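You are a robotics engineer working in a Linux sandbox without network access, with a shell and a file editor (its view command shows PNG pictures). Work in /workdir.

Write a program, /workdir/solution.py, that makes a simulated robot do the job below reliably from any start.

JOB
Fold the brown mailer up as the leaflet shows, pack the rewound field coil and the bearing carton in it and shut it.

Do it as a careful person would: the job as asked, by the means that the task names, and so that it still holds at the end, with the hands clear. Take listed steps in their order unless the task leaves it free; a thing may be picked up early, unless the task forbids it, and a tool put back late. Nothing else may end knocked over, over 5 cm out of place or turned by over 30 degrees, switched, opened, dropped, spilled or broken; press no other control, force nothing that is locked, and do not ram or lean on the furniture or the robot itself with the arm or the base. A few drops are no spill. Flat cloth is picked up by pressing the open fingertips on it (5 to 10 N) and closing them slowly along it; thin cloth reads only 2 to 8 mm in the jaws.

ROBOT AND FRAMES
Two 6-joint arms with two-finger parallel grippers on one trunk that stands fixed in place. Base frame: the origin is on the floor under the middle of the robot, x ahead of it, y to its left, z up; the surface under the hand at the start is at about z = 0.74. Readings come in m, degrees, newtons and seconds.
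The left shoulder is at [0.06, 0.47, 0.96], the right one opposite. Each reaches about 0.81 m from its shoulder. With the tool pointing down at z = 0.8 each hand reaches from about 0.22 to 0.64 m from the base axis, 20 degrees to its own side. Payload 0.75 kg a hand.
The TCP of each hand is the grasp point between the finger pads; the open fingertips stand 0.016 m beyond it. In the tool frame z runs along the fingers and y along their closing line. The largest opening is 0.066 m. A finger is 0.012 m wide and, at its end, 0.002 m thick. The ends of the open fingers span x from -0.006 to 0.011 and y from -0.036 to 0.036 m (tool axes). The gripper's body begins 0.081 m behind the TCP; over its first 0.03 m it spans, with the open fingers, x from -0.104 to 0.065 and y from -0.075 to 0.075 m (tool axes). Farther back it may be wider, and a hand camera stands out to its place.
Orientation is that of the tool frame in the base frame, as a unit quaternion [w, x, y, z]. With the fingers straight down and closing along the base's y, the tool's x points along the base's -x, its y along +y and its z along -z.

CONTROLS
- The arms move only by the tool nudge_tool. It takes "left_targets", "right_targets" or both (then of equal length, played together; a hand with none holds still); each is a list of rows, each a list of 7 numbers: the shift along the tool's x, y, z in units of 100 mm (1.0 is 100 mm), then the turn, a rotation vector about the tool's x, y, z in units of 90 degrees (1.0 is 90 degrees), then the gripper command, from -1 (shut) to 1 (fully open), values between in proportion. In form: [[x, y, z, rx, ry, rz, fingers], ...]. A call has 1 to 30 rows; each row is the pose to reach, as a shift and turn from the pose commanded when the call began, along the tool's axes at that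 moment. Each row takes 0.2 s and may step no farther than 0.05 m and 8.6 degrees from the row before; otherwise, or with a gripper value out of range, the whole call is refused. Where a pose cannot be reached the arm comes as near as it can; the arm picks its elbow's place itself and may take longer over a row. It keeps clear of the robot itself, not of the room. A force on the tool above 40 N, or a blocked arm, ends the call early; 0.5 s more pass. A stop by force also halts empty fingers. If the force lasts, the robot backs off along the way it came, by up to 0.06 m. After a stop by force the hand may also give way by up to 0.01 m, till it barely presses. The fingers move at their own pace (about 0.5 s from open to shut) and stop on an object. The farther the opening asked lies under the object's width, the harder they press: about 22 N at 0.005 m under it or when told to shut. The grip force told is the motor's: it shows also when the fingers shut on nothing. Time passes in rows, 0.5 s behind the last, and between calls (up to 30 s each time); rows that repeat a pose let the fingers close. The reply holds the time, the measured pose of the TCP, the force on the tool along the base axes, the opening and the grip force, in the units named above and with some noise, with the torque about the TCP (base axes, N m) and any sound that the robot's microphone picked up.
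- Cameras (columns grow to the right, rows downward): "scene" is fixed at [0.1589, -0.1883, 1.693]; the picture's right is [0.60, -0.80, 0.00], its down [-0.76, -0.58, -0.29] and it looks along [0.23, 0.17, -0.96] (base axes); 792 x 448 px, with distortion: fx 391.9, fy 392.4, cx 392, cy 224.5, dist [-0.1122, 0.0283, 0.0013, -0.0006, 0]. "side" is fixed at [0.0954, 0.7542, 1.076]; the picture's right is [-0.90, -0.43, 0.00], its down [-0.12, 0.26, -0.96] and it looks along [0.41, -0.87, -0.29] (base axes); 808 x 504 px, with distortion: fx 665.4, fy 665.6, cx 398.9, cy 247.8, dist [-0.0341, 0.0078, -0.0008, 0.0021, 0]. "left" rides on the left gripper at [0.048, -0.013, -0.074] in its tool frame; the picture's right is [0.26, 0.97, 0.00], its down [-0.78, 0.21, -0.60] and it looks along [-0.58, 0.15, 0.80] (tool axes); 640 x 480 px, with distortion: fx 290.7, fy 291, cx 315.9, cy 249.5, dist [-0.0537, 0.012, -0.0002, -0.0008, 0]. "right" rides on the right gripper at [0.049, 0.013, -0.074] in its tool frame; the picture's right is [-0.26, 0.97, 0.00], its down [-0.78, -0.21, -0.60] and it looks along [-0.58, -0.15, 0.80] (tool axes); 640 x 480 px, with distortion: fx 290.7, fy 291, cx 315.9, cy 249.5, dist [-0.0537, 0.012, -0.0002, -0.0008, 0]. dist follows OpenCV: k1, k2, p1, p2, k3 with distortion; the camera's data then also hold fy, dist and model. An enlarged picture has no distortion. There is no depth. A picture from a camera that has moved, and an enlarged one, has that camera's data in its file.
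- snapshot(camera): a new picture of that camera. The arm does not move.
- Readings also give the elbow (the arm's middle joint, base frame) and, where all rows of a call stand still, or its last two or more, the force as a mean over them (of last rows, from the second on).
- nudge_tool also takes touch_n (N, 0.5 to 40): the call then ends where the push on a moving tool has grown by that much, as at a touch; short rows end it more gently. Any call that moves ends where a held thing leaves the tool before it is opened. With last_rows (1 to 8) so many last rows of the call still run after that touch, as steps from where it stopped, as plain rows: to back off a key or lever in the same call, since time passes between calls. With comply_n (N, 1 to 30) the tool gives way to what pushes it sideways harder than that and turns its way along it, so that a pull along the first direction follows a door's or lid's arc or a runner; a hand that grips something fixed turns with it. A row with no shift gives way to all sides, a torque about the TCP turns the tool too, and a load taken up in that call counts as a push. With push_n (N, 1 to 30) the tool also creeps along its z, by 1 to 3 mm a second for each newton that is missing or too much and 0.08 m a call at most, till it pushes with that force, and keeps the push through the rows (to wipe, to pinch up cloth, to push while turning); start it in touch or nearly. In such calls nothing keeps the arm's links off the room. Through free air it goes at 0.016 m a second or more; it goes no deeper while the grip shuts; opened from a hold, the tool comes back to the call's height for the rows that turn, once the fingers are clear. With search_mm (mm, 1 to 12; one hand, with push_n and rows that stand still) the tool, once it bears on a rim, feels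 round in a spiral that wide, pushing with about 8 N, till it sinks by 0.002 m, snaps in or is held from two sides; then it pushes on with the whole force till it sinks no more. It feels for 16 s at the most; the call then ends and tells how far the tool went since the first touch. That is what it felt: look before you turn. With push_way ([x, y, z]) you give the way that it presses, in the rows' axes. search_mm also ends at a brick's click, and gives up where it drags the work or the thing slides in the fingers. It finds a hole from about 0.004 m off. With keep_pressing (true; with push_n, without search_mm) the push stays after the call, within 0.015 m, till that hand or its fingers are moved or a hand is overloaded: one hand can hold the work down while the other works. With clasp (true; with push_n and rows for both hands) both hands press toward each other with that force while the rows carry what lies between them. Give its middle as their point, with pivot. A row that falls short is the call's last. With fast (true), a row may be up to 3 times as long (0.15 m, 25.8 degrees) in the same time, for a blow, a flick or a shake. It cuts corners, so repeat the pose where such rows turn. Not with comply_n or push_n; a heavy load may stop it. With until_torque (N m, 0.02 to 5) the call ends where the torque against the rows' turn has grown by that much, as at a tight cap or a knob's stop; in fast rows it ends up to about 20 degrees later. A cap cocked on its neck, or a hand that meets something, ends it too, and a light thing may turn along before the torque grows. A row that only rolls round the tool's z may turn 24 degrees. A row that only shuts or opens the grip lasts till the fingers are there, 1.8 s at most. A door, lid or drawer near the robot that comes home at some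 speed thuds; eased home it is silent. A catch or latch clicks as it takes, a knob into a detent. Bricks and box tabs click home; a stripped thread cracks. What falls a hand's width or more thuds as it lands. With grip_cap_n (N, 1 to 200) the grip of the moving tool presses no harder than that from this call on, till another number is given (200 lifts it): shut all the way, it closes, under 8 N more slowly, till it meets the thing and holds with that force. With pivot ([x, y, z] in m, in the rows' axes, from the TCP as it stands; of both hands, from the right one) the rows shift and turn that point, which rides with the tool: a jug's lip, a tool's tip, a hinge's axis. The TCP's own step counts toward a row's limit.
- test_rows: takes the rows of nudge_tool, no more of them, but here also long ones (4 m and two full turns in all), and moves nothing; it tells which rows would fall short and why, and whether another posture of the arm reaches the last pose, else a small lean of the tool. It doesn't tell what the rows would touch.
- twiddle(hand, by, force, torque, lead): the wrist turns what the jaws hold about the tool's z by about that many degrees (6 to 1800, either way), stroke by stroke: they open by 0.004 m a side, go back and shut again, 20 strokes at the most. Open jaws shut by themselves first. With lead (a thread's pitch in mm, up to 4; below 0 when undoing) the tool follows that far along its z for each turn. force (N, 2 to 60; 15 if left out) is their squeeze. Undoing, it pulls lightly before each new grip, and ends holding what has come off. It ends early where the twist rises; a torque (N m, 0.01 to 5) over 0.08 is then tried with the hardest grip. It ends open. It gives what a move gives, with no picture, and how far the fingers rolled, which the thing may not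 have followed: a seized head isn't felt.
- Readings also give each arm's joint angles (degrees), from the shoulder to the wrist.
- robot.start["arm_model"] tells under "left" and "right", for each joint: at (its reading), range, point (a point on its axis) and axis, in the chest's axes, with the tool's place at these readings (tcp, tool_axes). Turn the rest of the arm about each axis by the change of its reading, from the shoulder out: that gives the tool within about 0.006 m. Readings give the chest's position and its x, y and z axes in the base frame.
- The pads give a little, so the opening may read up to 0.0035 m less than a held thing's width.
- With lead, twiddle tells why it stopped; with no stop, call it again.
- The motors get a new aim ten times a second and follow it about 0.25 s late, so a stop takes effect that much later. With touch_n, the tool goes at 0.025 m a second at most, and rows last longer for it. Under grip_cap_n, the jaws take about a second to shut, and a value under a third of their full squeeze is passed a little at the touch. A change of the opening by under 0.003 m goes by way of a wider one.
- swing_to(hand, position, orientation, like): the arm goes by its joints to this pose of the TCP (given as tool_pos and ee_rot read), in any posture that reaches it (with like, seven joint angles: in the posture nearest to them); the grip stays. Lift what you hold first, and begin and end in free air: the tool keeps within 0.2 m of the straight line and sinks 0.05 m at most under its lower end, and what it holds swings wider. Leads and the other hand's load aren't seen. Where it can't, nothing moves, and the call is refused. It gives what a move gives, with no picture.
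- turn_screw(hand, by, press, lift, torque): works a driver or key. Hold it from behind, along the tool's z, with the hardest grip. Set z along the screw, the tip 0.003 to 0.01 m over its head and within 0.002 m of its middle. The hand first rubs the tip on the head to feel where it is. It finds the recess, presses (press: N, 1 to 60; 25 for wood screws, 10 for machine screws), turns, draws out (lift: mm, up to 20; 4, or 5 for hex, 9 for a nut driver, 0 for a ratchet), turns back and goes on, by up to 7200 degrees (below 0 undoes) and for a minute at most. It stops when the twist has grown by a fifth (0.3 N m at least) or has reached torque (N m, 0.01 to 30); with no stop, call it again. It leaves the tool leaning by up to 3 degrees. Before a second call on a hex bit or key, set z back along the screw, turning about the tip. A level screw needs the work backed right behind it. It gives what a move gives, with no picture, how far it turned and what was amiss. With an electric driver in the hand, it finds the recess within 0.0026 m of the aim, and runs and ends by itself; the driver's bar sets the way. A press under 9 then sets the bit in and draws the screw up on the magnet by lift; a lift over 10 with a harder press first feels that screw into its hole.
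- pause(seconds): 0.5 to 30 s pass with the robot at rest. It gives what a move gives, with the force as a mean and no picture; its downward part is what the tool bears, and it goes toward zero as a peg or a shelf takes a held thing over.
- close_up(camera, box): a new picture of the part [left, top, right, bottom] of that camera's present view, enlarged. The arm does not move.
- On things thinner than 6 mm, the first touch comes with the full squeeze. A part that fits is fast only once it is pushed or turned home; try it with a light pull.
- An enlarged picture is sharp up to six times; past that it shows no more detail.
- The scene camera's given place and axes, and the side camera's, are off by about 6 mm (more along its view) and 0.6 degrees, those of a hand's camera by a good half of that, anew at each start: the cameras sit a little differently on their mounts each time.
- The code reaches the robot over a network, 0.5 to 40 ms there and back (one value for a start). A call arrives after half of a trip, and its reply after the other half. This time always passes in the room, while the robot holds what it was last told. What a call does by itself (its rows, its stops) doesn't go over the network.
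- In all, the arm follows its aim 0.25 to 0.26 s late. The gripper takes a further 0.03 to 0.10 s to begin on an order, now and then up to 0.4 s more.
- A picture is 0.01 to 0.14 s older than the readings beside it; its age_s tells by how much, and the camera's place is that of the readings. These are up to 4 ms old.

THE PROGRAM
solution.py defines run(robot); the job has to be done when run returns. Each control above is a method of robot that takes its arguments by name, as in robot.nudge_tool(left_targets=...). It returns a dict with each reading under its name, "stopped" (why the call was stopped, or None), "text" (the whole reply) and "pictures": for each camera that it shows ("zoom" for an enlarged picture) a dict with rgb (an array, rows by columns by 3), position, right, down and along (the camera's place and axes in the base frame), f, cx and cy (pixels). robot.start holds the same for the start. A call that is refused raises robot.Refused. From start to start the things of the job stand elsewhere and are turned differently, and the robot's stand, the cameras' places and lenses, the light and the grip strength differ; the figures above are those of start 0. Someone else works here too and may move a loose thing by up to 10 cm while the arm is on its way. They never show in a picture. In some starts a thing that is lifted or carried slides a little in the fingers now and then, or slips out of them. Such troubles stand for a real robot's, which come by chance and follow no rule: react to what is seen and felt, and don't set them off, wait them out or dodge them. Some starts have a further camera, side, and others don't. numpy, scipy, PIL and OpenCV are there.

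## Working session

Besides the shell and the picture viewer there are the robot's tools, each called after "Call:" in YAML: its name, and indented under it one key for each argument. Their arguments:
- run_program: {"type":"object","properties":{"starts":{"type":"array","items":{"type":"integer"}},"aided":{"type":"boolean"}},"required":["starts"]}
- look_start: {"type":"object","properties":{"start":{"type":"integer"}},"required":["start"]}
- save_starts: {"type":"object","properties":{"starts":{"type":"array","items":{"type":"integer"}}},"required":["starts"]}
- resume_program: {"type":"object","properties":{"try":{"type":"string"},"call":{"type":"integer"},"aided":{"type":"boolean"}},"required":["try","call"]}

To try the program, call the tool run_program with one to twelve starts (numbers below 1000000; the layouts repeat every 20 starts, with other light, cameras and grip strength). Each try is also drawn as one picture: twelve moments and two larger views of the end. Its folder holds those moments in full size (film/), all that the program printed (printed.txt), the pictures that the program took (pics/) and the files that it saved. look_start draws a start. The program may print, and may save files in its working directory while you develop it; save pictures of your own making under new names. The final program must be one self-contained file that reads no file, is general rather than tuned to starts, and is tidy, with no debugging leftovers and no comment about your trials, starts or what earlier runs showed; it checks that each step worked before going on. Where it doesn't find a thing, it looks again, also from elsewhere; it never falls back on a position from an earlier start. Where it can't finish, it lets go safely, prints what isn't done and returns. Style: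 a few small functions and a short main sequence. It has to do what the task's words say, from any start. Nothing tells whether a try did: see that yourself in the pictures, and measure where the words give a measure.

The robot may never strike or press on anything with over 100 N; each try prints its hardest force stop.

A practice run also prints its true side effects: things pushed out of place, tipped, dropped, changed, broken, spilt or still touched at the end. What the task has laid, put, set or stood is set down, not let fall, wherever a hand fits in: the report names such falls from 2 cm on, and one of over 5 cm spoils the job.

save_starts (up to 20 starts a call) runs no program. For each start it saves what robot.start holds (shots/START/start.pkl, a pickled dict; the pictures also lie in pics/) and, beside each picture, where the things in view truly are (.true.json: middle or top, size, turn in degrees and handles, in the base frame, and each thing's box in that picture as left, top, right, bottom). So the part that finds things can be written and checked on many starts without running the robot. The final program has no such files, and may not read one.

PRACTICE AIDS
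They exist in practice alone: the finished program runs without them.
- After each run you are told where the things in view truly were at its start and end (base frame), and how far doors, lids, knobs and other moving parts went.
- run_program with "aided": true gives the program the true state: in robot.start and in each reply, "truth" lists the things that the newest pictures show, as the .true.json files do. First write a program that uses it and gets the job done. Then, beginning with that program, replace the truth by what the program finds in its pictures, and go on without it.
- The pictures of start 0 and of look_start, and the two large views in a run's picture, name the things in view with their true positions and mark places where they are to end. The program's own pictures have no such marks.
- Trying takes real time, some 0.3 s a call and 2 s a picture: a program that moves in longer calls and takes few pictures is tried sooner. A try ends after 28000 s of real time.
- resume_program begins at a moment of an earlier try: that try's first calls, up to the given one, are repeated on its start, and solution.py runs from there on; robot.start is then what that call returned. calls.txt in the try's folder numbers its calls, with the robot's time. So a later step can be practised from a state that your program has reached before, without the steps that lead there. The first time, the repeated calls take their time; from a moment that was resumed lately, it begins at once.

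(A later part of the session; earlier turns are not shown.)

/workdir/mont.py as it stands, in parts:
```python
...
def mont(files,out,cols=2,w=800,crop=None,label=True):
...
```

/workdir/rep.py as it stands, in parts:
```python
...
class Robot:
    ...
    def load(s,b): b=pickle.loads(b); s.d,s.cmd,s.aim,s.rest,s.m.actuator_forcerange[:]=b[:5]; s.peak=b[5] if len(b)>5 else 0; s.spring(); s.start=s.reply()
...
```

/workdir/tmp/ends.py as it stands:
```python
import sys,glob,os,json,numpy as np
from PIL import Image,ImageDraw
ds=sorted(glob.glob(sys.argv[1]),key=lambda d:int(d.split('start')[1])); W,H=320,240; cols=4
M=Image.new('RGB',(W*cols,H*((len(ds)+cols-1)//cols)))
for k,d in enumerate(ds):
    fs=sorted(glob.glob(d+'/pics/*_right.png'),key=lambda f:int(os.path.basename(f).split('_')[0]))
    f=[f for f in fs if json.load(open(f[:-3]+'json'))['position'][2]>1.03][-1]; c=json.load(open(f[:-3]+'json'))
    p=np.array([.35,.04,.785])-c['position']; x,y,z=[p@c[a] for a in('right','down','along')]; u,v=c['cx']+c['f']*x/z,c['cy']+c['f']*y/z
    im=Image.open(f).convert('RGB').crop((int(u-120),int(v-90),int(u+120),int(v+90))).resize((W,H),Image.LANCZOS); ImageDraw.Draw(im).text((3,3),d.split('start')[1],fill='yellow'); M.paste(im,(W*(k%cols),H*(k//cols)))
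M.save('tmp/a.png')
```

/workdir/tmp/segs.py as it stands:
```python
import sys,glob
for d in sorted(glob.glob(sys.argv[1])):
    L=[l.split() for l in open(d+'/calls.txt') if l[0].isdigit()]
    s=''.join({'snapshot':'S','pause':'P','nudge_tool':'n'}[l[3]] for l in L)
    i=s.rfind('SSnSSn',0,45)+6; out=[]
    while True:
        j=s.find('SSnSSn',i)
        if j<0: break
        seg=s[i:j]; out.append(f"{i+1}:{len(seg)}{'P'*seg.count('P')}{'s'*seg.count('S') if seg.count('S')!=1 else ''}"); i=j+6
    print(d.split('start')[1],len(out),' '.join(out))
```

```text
truly, at the start (base frame, m): brown mailer middle [0.321, 0.079, 0.741], turned -106.0 degrees; rewound field coil middle [0.536, -0.235, 0.748], turned 105.0 degrees; brown mailer inside top [0.325, 0.078, 0.743], turned -106.0 degrees; bearing carton middle [0.399, -0.268, 0.748], turned -93.0 degrees; brown mailer back wall middle [0.406, 0.055, 0.741], turned to -0.0 degrees (shut 90.0, open 0.0); brown mailer front wall middle [0.237, 0.104, 0.741], turned to 0.0 degrees (shut 90.0, open 0.0); brown mailer right outer wall middle [0.287, -0.041, 0.741], turned to -0.0 degrees (shut 90.0, open 0.0); brown mailer right back ear middle [0.373, -0.055, 0.741], turned to 0.0 degrees (shut 90.0, open 0.0); brown mailer left outer wall middle [0.356, 0.199, 0.741], turned to -0.0 degrees (shut 90.0, open 0.0); brown mailer left back ear middle [0.437, 0.165, 0.741], turned to 0.0 degrees (shut 90.0, open 0.0); brown mailer lid middle [0.489, 0.031, 0.741], turned to -0.0 degrees (shut 90.0, open 0.0); brown mailer right front ear middle [0.206, -0.007, 0.741], turned to -0.0 degrees (shut 90.0, open 0.0); brown mailer right wall top middle [0.277, -0.074, 0.741], turned to 0.0 degrees (shut 90.0, open 0.0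); brown mailer left front ear middle [0.27, 0.214, 0.741], turned to -0.0 degrees (shut 90.0, open 0.0); brown mailer left wall top middle [0.366, 0.233, 0.741], turned to 0.0 degrees (shut 90.0, open 0.0); brown mailer right lid wing middle [0.46, -0.071, 0.741], turned to 0.0 degrees (shut 90.0, open 0.0)
truly, at the end (base frame, m): brown mailer middle [0.352, 0.042, 0.741], turned -90.0 degrees; rewound field coil middle [0.36, 0.077, 0.751], turned -180.0 degrees; brown mailer inside top [0.356, 0.042, 0.743], turned -90.0 degrees; bearing carton middle [0.359, 0.013, 0.751], turned 180.0 degrees; yellow pilot lamp middle [0.37, 0.351, 0.763], turned -90.0 degrees; red link plug middle [0.31, 0.349, 0.762], turned -90.0 degrees; brown mailer left wall top middle [0.351, 0.132, 0.805], turned to 81.5 degrees (shut 90.0, open 0.0); red pilot lamp middle [0.37, 0.395, 0.763], turned -90.0 degrees; blue link plug middle [0.31, 0.395, 0.762], turned -90.0 degrees; brown mailer left outer wall middle [0.351, 0.135, 0.773], turned to 89.6 degrees (shut 90.0, open 0.0); lamp block middle [0.34, 0.395, 0.747], turned -90.0 degrees; brown mailer left front ear middle [0.316, 0.132, 0.774], turned to 89.6 degrees (shut 90.0, open 0.0); brown mailer left inner wall middle [0.351, 0.128, 0.775], turned to 97.8 degrees (shut 90.0, open 0.0); brown mailer left lid wing middle [0.352, 0.123, 0.779], turned to 91.8 degrees (shut 90.0, open 0.0); brown mailer left back ear middle [0.382, 0.132, 0.771], turned to 89.5 degrees (shut 90.0, open 0.0); brown mailer right wall top middle [0.352, -0.048, 0.805], turned to 82.1 degrees (shut 90.0, open 0.0)
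truly, parts that move: brown mailer back wall turns from 90 (shut) to 0 (open) degrees: -0 at the start, -0 to 134.7 on the way, 91.2 at the end; brown mailer front wall turns from 90 (shut) to 0 (open) degrees: 0 at the start, 0 to 145 on the way, 83.3 at the end; brown mailer right outer wall turns from 90 (shut) to 0 (open) degrees: -0 at the start, -0 to 90.4 on the way, 89.6 at the end; brown mailer right back ear turns from 90 (shut) to 0 (open) degrees: 0 at the start, -28.2 to 147.2 on the way, 89.5 at the end; brown mailer left outer wall turns from 90 (shut) to 0 (open) degrees: -0 at the start, -0.1 to 90.7 on the way, 89.6 at the end; brown mailer left back ear turns from 90 (shut) to 0 (open) degrees: 0 at the start, -28.2 to 151.1 on the way, 89.5 at the end; brown mailer lid turns from 90 (shut) to 0 (open) degrees: -0 at the start, -2.3 to 91.2 on the way, 91.2 at the end; brown mailer right front ear turns from 90 (shut) to 0 (open) degrees: -0 at the start, -23.7 to 148 on the way, 89.7 at the end

start 418963: the program ran to its end; ended at 1038 s after 579 calls; force stops 0; side effects: none; picture: runs/067_start418963/film.png
truly, at the start (base frame, m): brown mailer middle [0.322, 0.032, 0.741], turned -98.0 degrees; rewound field coil middle [0.31, -0.239, 0.748], turned 51.0 degrees; brown mailer inside top [0.326, 0.032, 0.743], turned -98.0 degrees; bearing carton middle [0.452, -0.216, 0.748], turned -142.0 degrees; brown mailer front wall middle [0.235, 0.044, 0.741], turned to 0.0 degrees (shut 90.0, open 0.0); brown mailer left front ear middle [0.252, 0.158, 0.741], turned to -0.0 degrees (shut 90.0, open 0.0); brown mailer left outer wall middle [0.339, 0.156, 0.741], turned to -0.0 degrees (shut 90.0, open 0.0); brown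 mailer left wall top middle [0.344, 0.191, 0.741], turned to 0.0 degrees (shut 90.0, open 0.0); brown mailer back wall middle [0.41, 0.02, 0.741], turned to -0.0 degrees (shut 90.0, open 0.0); brown mailer right front ear middle [0.221, -0.07, 0.741], turned to -0.0 degrees (shut 90.0, open 0.0); brown mailer left back ear middle [0.423, 0.135, 0.741], turned to 0.0 degrees (shut 90.0, open 0.0); brown mailer right inner wall middle [0.296, -0.16, 0.741], turned to 0.0 degrees (shut 90.0, open 0.0); brown mailer left inner wall middle [0.348, 0.225, 0.741], turned to 0.0 degrees (shut 90.0, open 0.0); brown mailer right outer wall middle [0.305, -0.092, 0.741], turned to -0.0 degrees (shut 90.0, open 0.0); brown mailer right wall top middle [0.301, -0.126, 0.741], turned to 0.0 degrees (shut 90.0, open 0.0); brown mailer right back ear middle [0.393, -0.093, 0.741], turned to 0.0 degrees (shut 90.0, open 0.0)
truly, at the end (base frame, m): brown mailer middle [0.35, 0.04, 0.741], turned -86.0 degrees; rewound field coil middle [0.355, 0.075, 0.751], turned -174.0 degrees; brown mailer inside top [0.354, 0.041, 0.743], turned -86.0 degrees; bearing carton middle [0.361, 0.013, 0.751], turned 95.0 degrees; brown mailer left wall top middle [0.343, 0.13, 0.805], turned to 85.8 degrees (shut 90.0, open 0.0); brown mailer left outer wall middle [0.343, 0.134, 0.773], turned to 89.6 degrees (shut 90.0, open 0.0); brown mailer left back ear middle [0.374, 0.133, 0.771], turned to 89.5 degrees (shut 90.0, open 0.0); brown mailer left inner wall middle [0.344, 0.127, 0.774], turned to 93.5 degrees (shut 90.0, open 0.0); brown mailer left lid wing middle [0.345, 0.121, 0.779], turned to 92.3 degrees (shut 90.0, open 0.0); yellow pilot lamp middle [0.32, 0.401, 0.763], turned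 -90.0 degrees; brown mailer left front ear middle [0.309, 0.128, 0.774], turned to 89.5 degrees (shut 90.0, open 0.0); brown mailer right wall top middle [0.357, -0.05, 0.804], turned to 91.7 degrees (shut 90.0, open 0.0); red link plug middle [0.26, 0.399, 0.762], turned -90.0 degrees; brown mailer right outer wall middle [0.357, -0.053, 0.773], turned to 89.6 degrees (shut 90.0, open 0.0); brown mailer right front ear middle [0.323, -0.052, 0.774], turned to 89.5 degrees (shut 90.0, open 0.0); brown mailer right inner wall middle [0.357, -0.046, 0.773], turned to 87.6 degrees (shut 90.0, open 0.0)
truly, parts that move: brown mailer front wall turns from 90 (shut) to 0 (open) degrees: 0 at the start, 0 to 145.7 on the way, 84.4 at the end; brown mailer left front ear turns from 90 (shut) to 0 (open) degrees: -0 at the start, -25.7 to 147.9 on the way, 89.5 at the end; brown mailer left outer wall turns from 90 (shut) to 0 (open) degrees: -0 at the start, -0 to 91 on the way, 89.6 at the end; brown mailer left wall top turns from 90 (shut) to 0 (open) degrees: 0 at the start, -0.5 to 99.5 on the way, 85.8 at the end; brown mailer back wall turns from 90 (shut) to 0 (open) degrees: -0 at the start, -0 to 150 on the way, 91.2 at the end; brown mailer right front ear turns from 90 (shut) to 0 (open) degrees: -0 at the start, -25.7 to 147.4 on the way, 89.5 at the end; brown mailer left back ear turns from 90 (shut) to 0 (open) degrees: 0 at the start, -36.1 to 148.8 on the way, 89.5 at the end; brown mailer right inner wall turns from 90 (shut) to 0 (open) degrees: 0 at the start, 0 to 108.3 on the way, 87.6 at the end

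start 529101: the program ran to its end; ended at 983 s after 549 calls; force stops 0; side effects: none; picture: runs/067_start529101/film.png
truly, at the start (base frame, m): brown mailer middle [0.311, 0.044, 0.741], turned -75.0 degrees; rewound field coil middle [0.356, -0.258, 0.748], turned 170.0 degrees; brown mailer inside top [0.315, 0.045, 0.743], turned -75.0 degrees; bearing carton middle [0.528, -0.261, 0.748], turned -93.0 degrees; brown mailer back wall middle [0.396, 0.067, 0.741], turned to -0.0 degrees (shut 90.0, open 0.0); brown mailer right back ear middle [0.424, -0.044, 0.741], turned to 0.0 degrees (shut 90.0, open 0.0); brown mailer right outer wall middle [0.343, -0.076, 0.741], turned to -0.0 degrees (shut 90.0, open 0.0); brown mailer front wall middle [0.226, 0.022, 0.741], turned to 0.0 degrees (shut 90.0, open 0.0); brown mailer left back ear middle [0.365, 0.178, 0.741], turned to 0.0 degrees (shut 90.0, open 0.0); brown mailer right inner wall middle [0.361, -0.143, 0.741], turned to 0.0 degrees (shut 90.0, open 0.0); brown mailer left outer wall middle [0.279, 0.165, 0.741], turned to -0.0 degrees (shut 90.0, open 0.0); brown mailer lid middle [0.479, 0.089, 0.741], turned to -0.0 degrees (shut 90.0, open 0.0); brown mailer right wall top middle [0.352, -0.11, 0.741], turned to 0.0 degrees (shut 90.0, open 0.0); brown mailer right front ear middle [0.257, -0.089, 0.741], turned to -0.0 degrees (shut 90.0, open 0.0); brown mailer right lid wing middle [0.507, -0.012, 0.741], turned to 0.0 degrees (shut 90.0, open 0.0); brown mailer left wall top middle [0.27, 0.199, 0.741], turned to 0.0 degrees (shut 90.0, open 0.0)
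truly, at the end (base frame, m): brown mailer middle [0.35, 0.038, 0.741], turned -83.0 degrees; rewound field coil middle [0.354, 0.073, 0.751], turned 7.0 degrees; brown mailer inside top [0.354, 0.038, 0.743], turned -83.0 degrees; bearing carton middle [0.361, 0.01, 0.751], turned -84.0 degrees; yellow pilot lamp middle [0.37, 0.351, 0.763], turned -90.0 degrees; red link plug middle [0.31, 0.349, 0.762], turned -90.0 degrees; brown mailer left wall top middle [0.339, 0.127, 0.805], turned to 88.5 degrees (shut 90.0, open 0.0); red pilot lamp middle [0.37, 0.395, 0.763], turned -90.0 degrees; blue link plug middle [0.31, 0.395, 0.762], turned -90.0 degrees; brown mailer left outer wall middle [0.338, 0.131, 0.773], turned to 89.6 degrees (shut 90.0, open 0.0); brown mailer left back ear middle [0.369, 0.131, 0.771], turned to 89.5 degrees (shut 90.0, open 0.0); brown mailer left inner wall middle [0.339, 0.123, 0.774], turned to 90.8 degrees (shut 90.0, open 0.0); brown mailer left lid wing middle [0.341, 0.118, 0.779], turned to 92.8 degrees (shut 90.0, open 0.0); lamp block middle [0.34, 0.395, 0.747], turned -90.0 degrees; brown mailer left front ear middle [0.305, 0.123, 0.774], turned to 89.5 degrees (shut 90.0, open 0.0); brown mailer right wall top middle [0.361, -0.052, 0.804], turned to 91.4 degrees (shut 90.0, open 0.0)
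truly, parts that move: brown mailer back wall turns from 90 (shut) to 0 (open) degrees: -0 at the start, -0.1 to 134.8 on the way, 91.2 at the end; brown mailer right back ear turns from 90 (shut) to 0 (open) degrees: 0 at the start, -27.8 to 147 on the way, 89.5 at the end; brown mailer right outer wall turns from 90 (shut) to 0 (open) degrees: -0 at the start, -0 to 90.4 on the way, 89.6 at the end; brown mailer front wall turns from 90 (shut) to 0 (open) degrees: 0 at the start, 0 to 144.6 on the way, 84.4 at the end; brown mailer left back ear turns from 90 (shut) to 0 (open) degrees: 0 at the start, -27.8 to 149.3 on the way, 89.5 at the end; brown mailer right inner wall turns from 90 (shut) to 0 (open) degrees: 0 at the start, 0 to 109.6 on the way, 88 at the end; brown mailer left outer wall turns from 90 (shut) to 0 (open) degrees: -0 at the start, -0 to 91.5 on the way, 89.6 at the end; brown mailer lid turns from 90 (shut) to 0 (open) degrees: -0 at the start, -3 to 91.2 on the way, 91.2 at the end

start 640277: the program ran to its end; ended at 1006 s after 562 calls; force stops 0; side effects: none; picture: runs/067_start640277/film.png
truly, at the start (base frame, m): brown mailer middle [0.341, 0.041, 0.741], turned -99.0 degrees; rewound field coil middle [0.321, -0.257, 0.748], turned 3.0 degrees; brown mailer inside top [0.345, 0.04, 0.743], turned -99.0 degrees; bearing carton middle [0.431, -0.251, 0.748], turned 37.0 degrees; brown mailer right inner wall middle [0.312, -0.151, 0.741], turned to 0.0 degrees (shut 90.0, open 0.0); brown mailer front wall middle [0.254, 0.054, 0.741], turned to 0.0 degrees (shut 90.0, open 0.0); brown mailer right wall top middle [0.317, -0.117, 0.741], turned to 0.0 degrees (shut 90.0, open 0.0); brown mailer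 right outer wall middle [0.322, -0.083, 0.741], turned to -0.0 degrees (shut 90.0, open 0.0); brown mailer left front ear middle [0.272, 0.167, 0.741], turned to -0.0 degrees (shut 90.0, open 0.0); brown mailer left outer wall middle [0.359, 0.164, 0.741], turned to -0.0 degrees (shut 90.0, open 0.0); brown mailer right front ear middle [0.238, -0.06, 0.741], turned to -0.0 degrees (shut 90.0, open 0.0); brown mailer right back ear middle [0.409, -0.086, 0.741], turned to 0.0 degrees (shut 90.0, open 0.0); brown mailer left wall top middle [0.364, 0.199, 0.741], turned to 0.0 degrees (shut 90.0, open 0.0); brown mailer back wall middle [0.428, 0.028, 0.741], turned to -0.0 degrees (shut 90.0, open 0.0); brown mailer left back ear middle [0.443, 0.142, 0.741], turned to 0.0 degrees (shut 90.0, open 0.0); brown mailer left inner wall middle [0.369, 0.233, 0.741], turned to 0.0 degrees (shut 90.0, open 0.0)
truly, at the end (base frame, m): brown mailer middle [0.358, 0.037, 0.741], turned -83.0 degrees; rewound field coil middle [0.359, 0.071, 0.751], turned -174.0 degrees; brown mailer inside top [0.362, 0.037, 0.743], turned -83.0 degrees; bearing carton middle [0.37, 0.008, 0.751], turned -84.0 degrees; yellow pilot lamp middle [0.37, 0.351, 0.763], turned -90.0 degrees; red link plug middle [0.31, 0.349, 0.762], turned -90.0 degrees; brown mailer left wall top middle [0.347, 0.126, 0.805], turned to 82.2 degrees (shut 90.0, open 0.0); red pilot lamp middle [0.37, 0.395, 0.763], turned -90.0 degrees; brown mailer left outer wall middle [0.347, 0.13, 0.773], turned to 89.6 degrees (shut 90.0, open 0.0); brown mailer left back ear middle [0.378, 0.13, 0.771], turned to 89.5 degrees (shut 90.0, open 0.0); brown mailer left inner wall middle [0.348, 0.123, 0.774], turned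 to 97.0 degrees (shut 90.0, open 0.0); blue link plug middle [0.31, 0.395, 0.762], turned -90.0 degrees; brown mailer left lid wing middle [0.349, 0.118, 0.779], turned to 90.0 degrees (shut 90.0, open 0.0); brown mailer left front ear middle [0.312, 0.122, 0.774], turned to 89.5 degrees (shut 90.0, open 0.0); lamp block middle [0.34, 0.395, 0.747], turned -90.0 degrees; brown mailer right wall top middle [0.368, -0.053, 0.805], turned to 85.6 degrees (shut 90.0, open 0.0)
truly, parts that move: brown mailer right inner wall turns from 90 (shut) to 0 (open) degrees: 0 at the start, -0.1 to 108.4 on the way, 93.7 at the end; brown mailer front wall turns from 90 (shut) to 0 (open) degrees: 0 at the start, 0 to 144.7 on the way, 83.6 at the end; brown mailer right wall top turns from 90 (shut) to 0 (open) degrees: 0 at the start, 0 to 98.9 on the way, 85.6 at the end; brown mailer right outer wall turns from 90 (shut) to 0 (open) degrees: -0 at the start, -0 to 90.4 on the way, 89.6 at the end; brown mailer left front ear turns from 90 (shut) to 0 (open) degrees: -0 at the start, -23 to 149.5 on the way, 89.5 at the end; brown mailer left outer wall turns from 90 (shut) to 0 (open) degrees: -0 at the start, -0 to 90.9 on the way, 89.6 at the end; brown mailer right front ear turns from 90 (shut) to 0 (open) degrees: -0 at the start, -23 to 148.2 on the way, 89.7 at the end; brown mailer right back ear turns from 90 (shut) to 0 (open) degrees: 0 at the start, -31.4 to 149.1 on the way, 89.5 at the end
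```

```bash
cd /workdir && export OMP_NUM_THREADS=1 OPENBLAS_NUM_THREADS=1 && cmp solution.py old/solution_066.py && echo same; cat runs/067_*/printed.txt | wc -c; python3 tmp/segs.py 'runs/067_*' | cut -c1-220; python3 tmp/ends.py 'runs/067_*'
```

```text
same
0
302200 22 35:6 47:6 59:6 71:15P 92:15P 113:18P 137:10 153:24P 183:17P 206:10 222:22PP 250:22PP 278:20 304:36 346:20 372:36 414:21sss 441:18sss 465:20 491:23 520:24P 550:24P
313302 22 35:6 47:6 59:6 71:15P 92:20P 118:10 134:25P 165:17P 188:13 207:22PP 235:22PP 263:22 291:37 334:22 362:36 404:19sss 429:17sss 452:18sss 476:19 501:23 530:24P 560:30P
324405 21 35:6 47:6 59:6 71:16P 93:19P 118:10 134:25P 165:17P 188:10 204:22PP 232:22PP 260:21 287:37 330:20 356:37 399:18sss 423:22sss 451:21 478:23 507:24P 537:28P
335508 20 35:6 47:6 59:15P 80:21P 107:10 123:24P 153:17P 176:11 193:22PP 221:22PP 249:20 275:36 317:20 343:36 385:21sss 412:18sss 436:19 461:23 490:25P 521:26P
346611 20 35:6 47:6 59:18P 83:19P 108:10 124:25P 155:17P 178:11 195:22PP 223:22PP 251:20 277:36 319:20 345:37 388:18sss 412:21sss 439:20 465:26 497:26P 529:33P
357714 22 35:6 47:6 59:6 71:18P 95:19P 120:10 136:26P 168:17P 191:10 207:22PP 235:22PP 263:20 289:36 331:21 358:36 400:21sss 427:18sss 451:19 476:25 507:10 523:24P 553:29P
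368817 22 35:6 47:6 59:16P 81:6 93:17P 116:20P 142:10 158:25P 189:17P 212:10 228:22PP 256:22PP 284:21 311:39 356:21 383:36 425:18sss 449:19sss 474:20 500:23 529:24P 559:34P
379919 19 35:6 47:16P 69:18P 93:10 109:24P 139:17P 162:10 178:22PP 206:22PP 234:20 260:36 302:20 328:36 370:19sss 395:18sss 419:20 445:24 475:24P 505:32P
407838 20 35:6 47:6 59:15P 80:18P 104:10 120:24P 150:17P 173:10 189:22PP 217:22PP 245:20 271:36 313:20 339:36 381:20sss 407:18sss 431:19 456:23 485:24P 515:31P
418963 22 35:6 47:6 59:15P 80:18P 104:10 120:24P 150:17P 173:10 189:22PP 217:22PP 245:20 271:36 313:20 339:36 381:10 397:17sss 420:9ss 435:19sss 460:18 484:23 513:24P 543:31P
529101 20 35:6 47:6 59:16P 81:19P 106:10 122:24P 152:17P 175:10 191:22PP 219:22PP 247:20 273:36 315:20 341:36 383:20sss 409:17sss 432:19 457:23 486:24P 516:28P
640277 21 35:6 47:6 59:15P 80:6 92:18P 116:10 132:24P 162:17P 185:10 201:22PP 229:22PP 257:20 283:38 327:20 353:36 395:18sss 419:18sss 443:20 469:23 498:24P 528:29P
```

View /workdir/tmp/a.png

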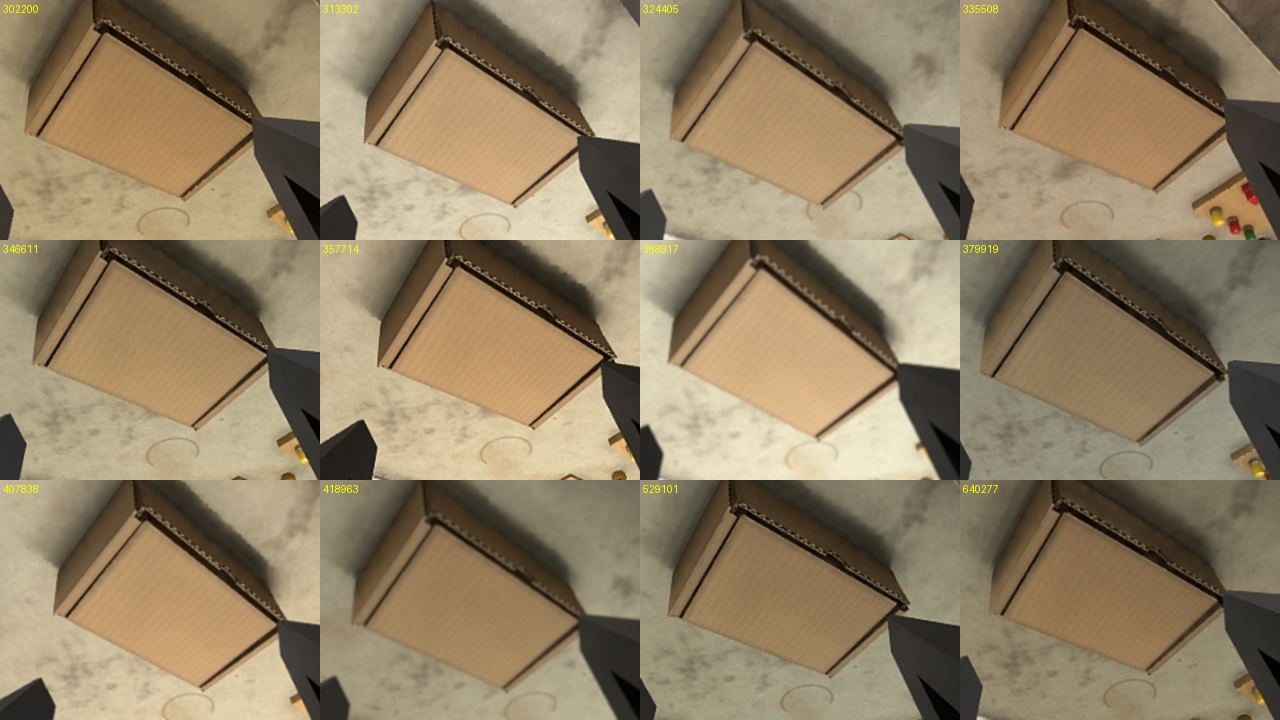

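```bash
cd /workdir && sed -n '1,3p' runs/067_start313302/calls.txt | cut -c1-200; for n in $(seq 404 470); do grep -E "^ *$n[ :.]" runs/067_start313302/calls.txt | cut -c1-130; done | awk 'NR%1==0' | head -70; ls runs/067_start313302 runs/067_start313302/film; ls runs/067_start313302/pics | wc -l; ls runs/067_start313302/pics | tail -75 | tr '\n' ' '
```

```text
1 3.4 s nudge_tool
2 3.4 s snapshot
3 4.8 s snapshot
404 740.5 s nudge_tool
405 740.5 s snapshot
406 741.5 s nudge_tool
407 742.6 s nudge_tool
408 743.5 s nudge_tool
409 743.5 s snapshot
410 744.7 s nudge_tool
411 745.8 s nudge_tool
412 746.7 s nudge_tool
413 748.0 s nudge_tool
414 754.5 s nudge_tool
415 754.5 s snapshot
416 756.8 s nudge_tool
417 757.8 s nudge_tool
418 759.5 s nudge_tool
419 761.0 s nudge_tool
420 762.5 s nudge_tool
421 764.0 s nudge_tool
422 767.3 s nudge_tool
423 767.3 s snapshot
424 767.4 s snapshot
425 769.3 s nudge_tool
426 769.3 s snapshot
427 769.3 s snapshot
428 771.4 s nudge_tool
429 774.0 s nudge_tool
430 774.0 s snapshot
431 775.0 s nudge_tool
432 776.1 s nudge_tool
433 777.0 s nudge_tool
434 777.9 s nudge_tool
435 778.9 s nudge_tool
436 778.9 s snapshot
437 780.0 s nudge_tool
438 781.1 s nudge_tool
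439 782.0 s nudge_tool
440 784.1 s nudge_tool
441 784.8 s nudge_tool
442 787.3 s nudge_tool
443 787.3 s snapshot
444 788.7 s nudge_tool
445 792.0 s nudge_tool
446 792.0 s snapshot
447 792.0 s snapshot
448 793.9 s nudge_tool
449 794.0 s snapshot
450 794.0 s snapshot
451 796.1 s nudge_tool
452 798.8 s nudge_tool
453 798.8 s snapshot
454 799.8 s nudge_tool
455 800.9 s nudge_tool
456 801.8 s nudge_tool
457 801.8 s snapshot
458 803.0 s nudge_tool
459 804.1 s nudge_tool
460 805.0 s nudge_tool
461 806.3 s nudge_tool
462 809.0 s nudge_tool
463 809.0 s snapshot
464 811.1 s nudge_tool
465 812.9 s nudge_tool
466 815.0 s nudge_tool
467 816.5 s nudge_tool
468 817.8 s nudge_tool
469 821.1 s nudge_tool
470 821.2 s snapshot
runs/067_start313302:
calls.txt
film
film.png
pics
printed.txt
solution.py

runs/067_start313302/film:
00_0s.png
01_52s.png
02_89s.png
03_112s.png
04_159s.png
05_240s.png
06_346s.png
07_484s.png
08_668s.png
09_781s.png
10_914s.png
11_1037s.png
274
471_left.png 472_right.json 472_right.png 474_left.json 474_left.png 475_right.json 475_right.png 478_right.json 478_right.png 484_right.json 484_right.png 492_left.json 492_left.png 495_left.json 495_left.png 496_right.json 496_right.png 498_left.json 498_left.png 499_right.json 499_right.png 502_right.json 502_right.png 506_right.json 506_right.png 512_left.json 512_left.png 519_left.json 519_left.png 520_right.json 520_right.png 523_left.json 523_left.png 524_right.json 524_right.png 527_right.json 527_right.png 545_left.json 545_left.png 546_right.json 546_right.png 549_left.json 549_left.png 550_right.json 550_right.png 553_left.json 553_left.png 576_left.json 576_left.png 577_right.json 577_right.png 579_left.json 579_left.png 580_right.json 580_right.png 583_right.json 583_right.png 607_left.json 607_left.png 608_right.json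 608_right.png 610_left.json 610_left.png 611_right.json 611_right.png 614_left.json 614_left.png 644_left.json 644_left.png 645_right.json 645_right.png 647_left.json 647_left.png 648_right.json 648_right.png 
```

```bash
cd /workdir && cat tmp/ends.py; cat mont.py; ls runs/067_start418963/pics | tail -75 | tr '\n' ' '
```

```text
import sys,glob,os,json,numpy as np
from PIL import Image,ImageDraw
ds=sorted(glob.glob(sys.argv[1]),key=lambda d:int(d.split('start')[1])); W,H=320,240; cols=4
M=Image.new('RGB',(W*cols,H*((len(ds)+cols-1)//cols)))
for k,d in enumerate(ds):
    fs=sorted(glob.glob(d+'/pics/*_right.png'),key=lambda f:int(os.path.basename(f).split('_')[0]))
    f=[f for f in fs if json.load(open(f[:-3]+'json'))['position'][2]>1.03][-1]; c=json.load(open(f[:-3]+'json'))
    p=np.array([.35,.04,.785])-c['position']; x,y,z=[p@c[a] for a in('right','down','along')]; u,v=c['cx']+c['f']*x/z,c['cy']+c['f']*y/z
    im=Image.open(f).convert('RGB').crop((int(u-120),int(v-90),int(u+120),int(v+90))).resize((W,H),Image.LANCZOS); ImageDraw.Draw(im).text((3,3),d.split('start')[1],fill='yellow'); M.paste(im,(W*(k%cols),H*(k//cols)))
M.save('tmp/a.png')
import sys,cv2,numpy as np
def mont(files,out,cols=2,w=800,crop=None,label=True):
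    ims=[]
    for f in files:
        im=cv2.imread(f) if isinstance(f,str) else f
        if crop: im=im[crop[1]:crop[3],crop[0]:crop[2]]
        im=cv2.resize(im,(w,int(im.shape[0]*w/im.shape[1])),interpolation=cv2.INTER_AREA if w<im.shape[1] else cv2.INTER_CUBIC)
        if label and isinstance(f,str): cv2.putText(im,f.split('/')[-1][:-4],(4,16),0,0.55,(0,255,255),1,cv2.LINE_AA)
        ims.append(im)
    h=max(i.shape[0] for i in ims)
    ims=[np.pad(i,((0,h-i.shape[0]),(0,0),(0,0))) for i in ims]
    while len(ims)%cols: ims.append(ims[0]*0)
    cv2.imwrite(out,np.vstack([np.hstack(ims[k:k+cols]) for k in range(0,len(ims),cols)]))
if __name__=='__main__':
    mont(sys.argv[3:],'tmp/a.png',int(sys.argv[1]),int(sys.argv[2]))
455_left.png 462_left.json 462_left.png 463_right.json 463_right.png 465_left.json 465_left.png 466_right.json 466_right.png 469_right.json 469_right.png 472_right.json 472_right.png 477_left.json 477_left.png 478_right.json 478_right.png 481_left.json 481_left.png 482_right.json 482_right.png 485_right.json 485_right.png 488_right.json 488_right.png 495_left.json 495_left.png 503_left.json 503_left.png 504_right.json 504_right.png 506_left.json 506_left.png 507_right.json 507_right.png 511_right.json 511_right.png 528_left.json 528_left.png 529_right.json 529_right.png 531_left.json 531_left.png 532_right.json 532_right.png 536_left.json 536_left.png 558_left.json 558_left.png 559_right.json 559_right.png 561_left.json 561_left.png 562_right.json 562_right.png 566_right.json 566_right.png 589_left.json 589_left.png 590_right.json 590_right.png 592_left.json 592_left.png 593_right.json 593_right.png 597_left.json 597_left.png 628_left.json 628_left.png 629_right.json 629_right.png 631_left.json 631_left.png 632_right.json 632_right.png 
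```

```bash
cd /workdir && python3 - <<'E'
import glob,os,json
from mont import mont
def pics(d,lo,hi):
    fs=sorted(glob.glob(d+'/pics/*_right.png'),key=lambda f:int(os.path.basename(f).split('_')[0]))
    return [f for f in fs if lo<=int(os.path.basename(f).split('_')[0])<=hi]
a=pics('runs/067_start313302',428,512); b=pics('runs/067_start418963',445,490)
print([(os.path.basename(f)[:3],round(json.load(open(f[:-3]+'json'))['position'][2],2)) for f in a])
print([(os.path.basename(f)[:3],round(json.load(open(f[:-3]+'json'))['position'][2],2)) for f in b])
mont(a,'tmp/a.png',5,280); mont(b,'tmp/b.png',4,300)
E
```

```text
[('446', 0.97), ('449', 1.07), ('452', 0.96), ('457', 0.86), ('472', 0.97), ('475', 1.07), ('478', 0.96), ('484', 0.87), ('496', 0.97), ('499', 1.07), ('502', 0.96), ('506', 0.87)]
[('445', 0.96), ('448', 0.86), ('463', 0.97), ('466', 1.07), ('469', 0.96), ('472', 0.86), ('478', 0.97), ('482', 1.07), ('485', 0.96), ('488', 0.86)]
```

View /workdir/tmp/a.png

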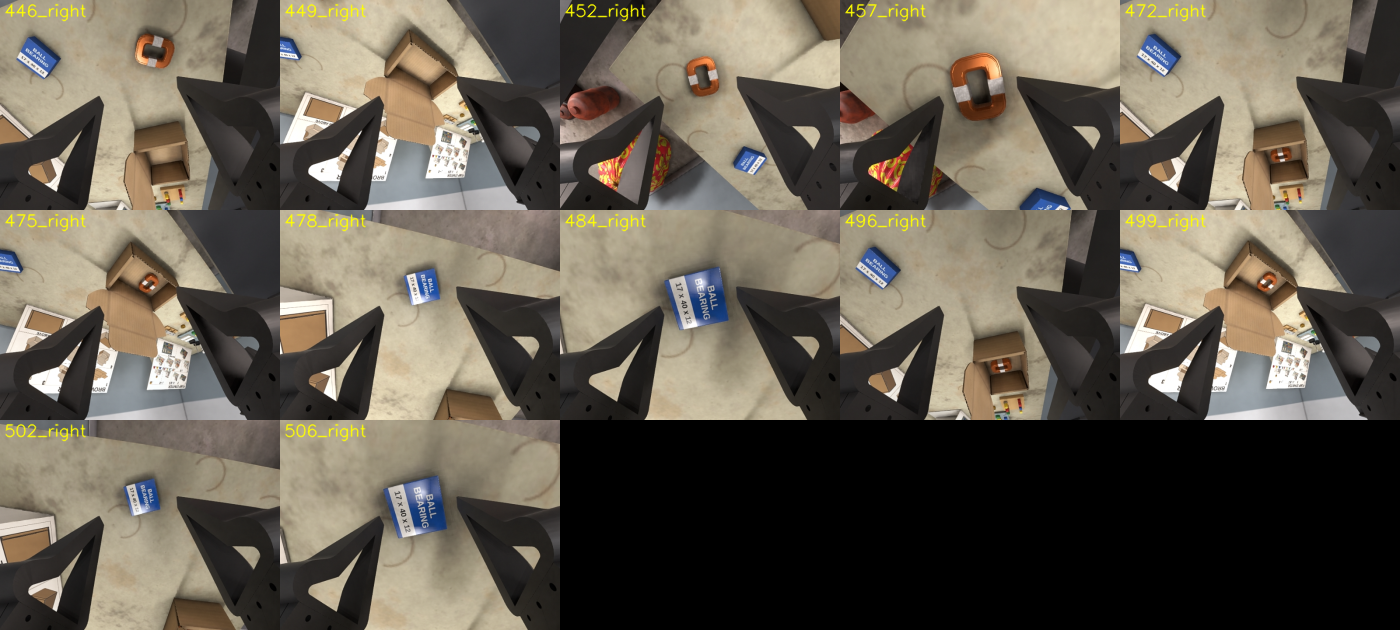

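View /workdir/tmp/b.png

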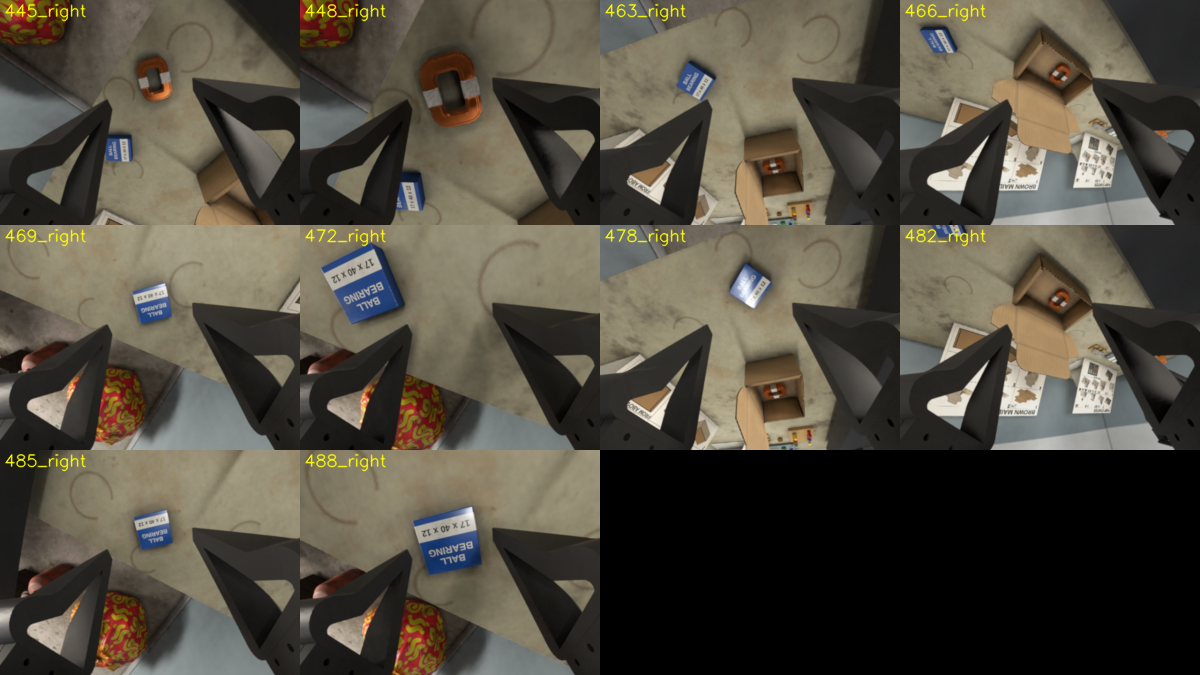

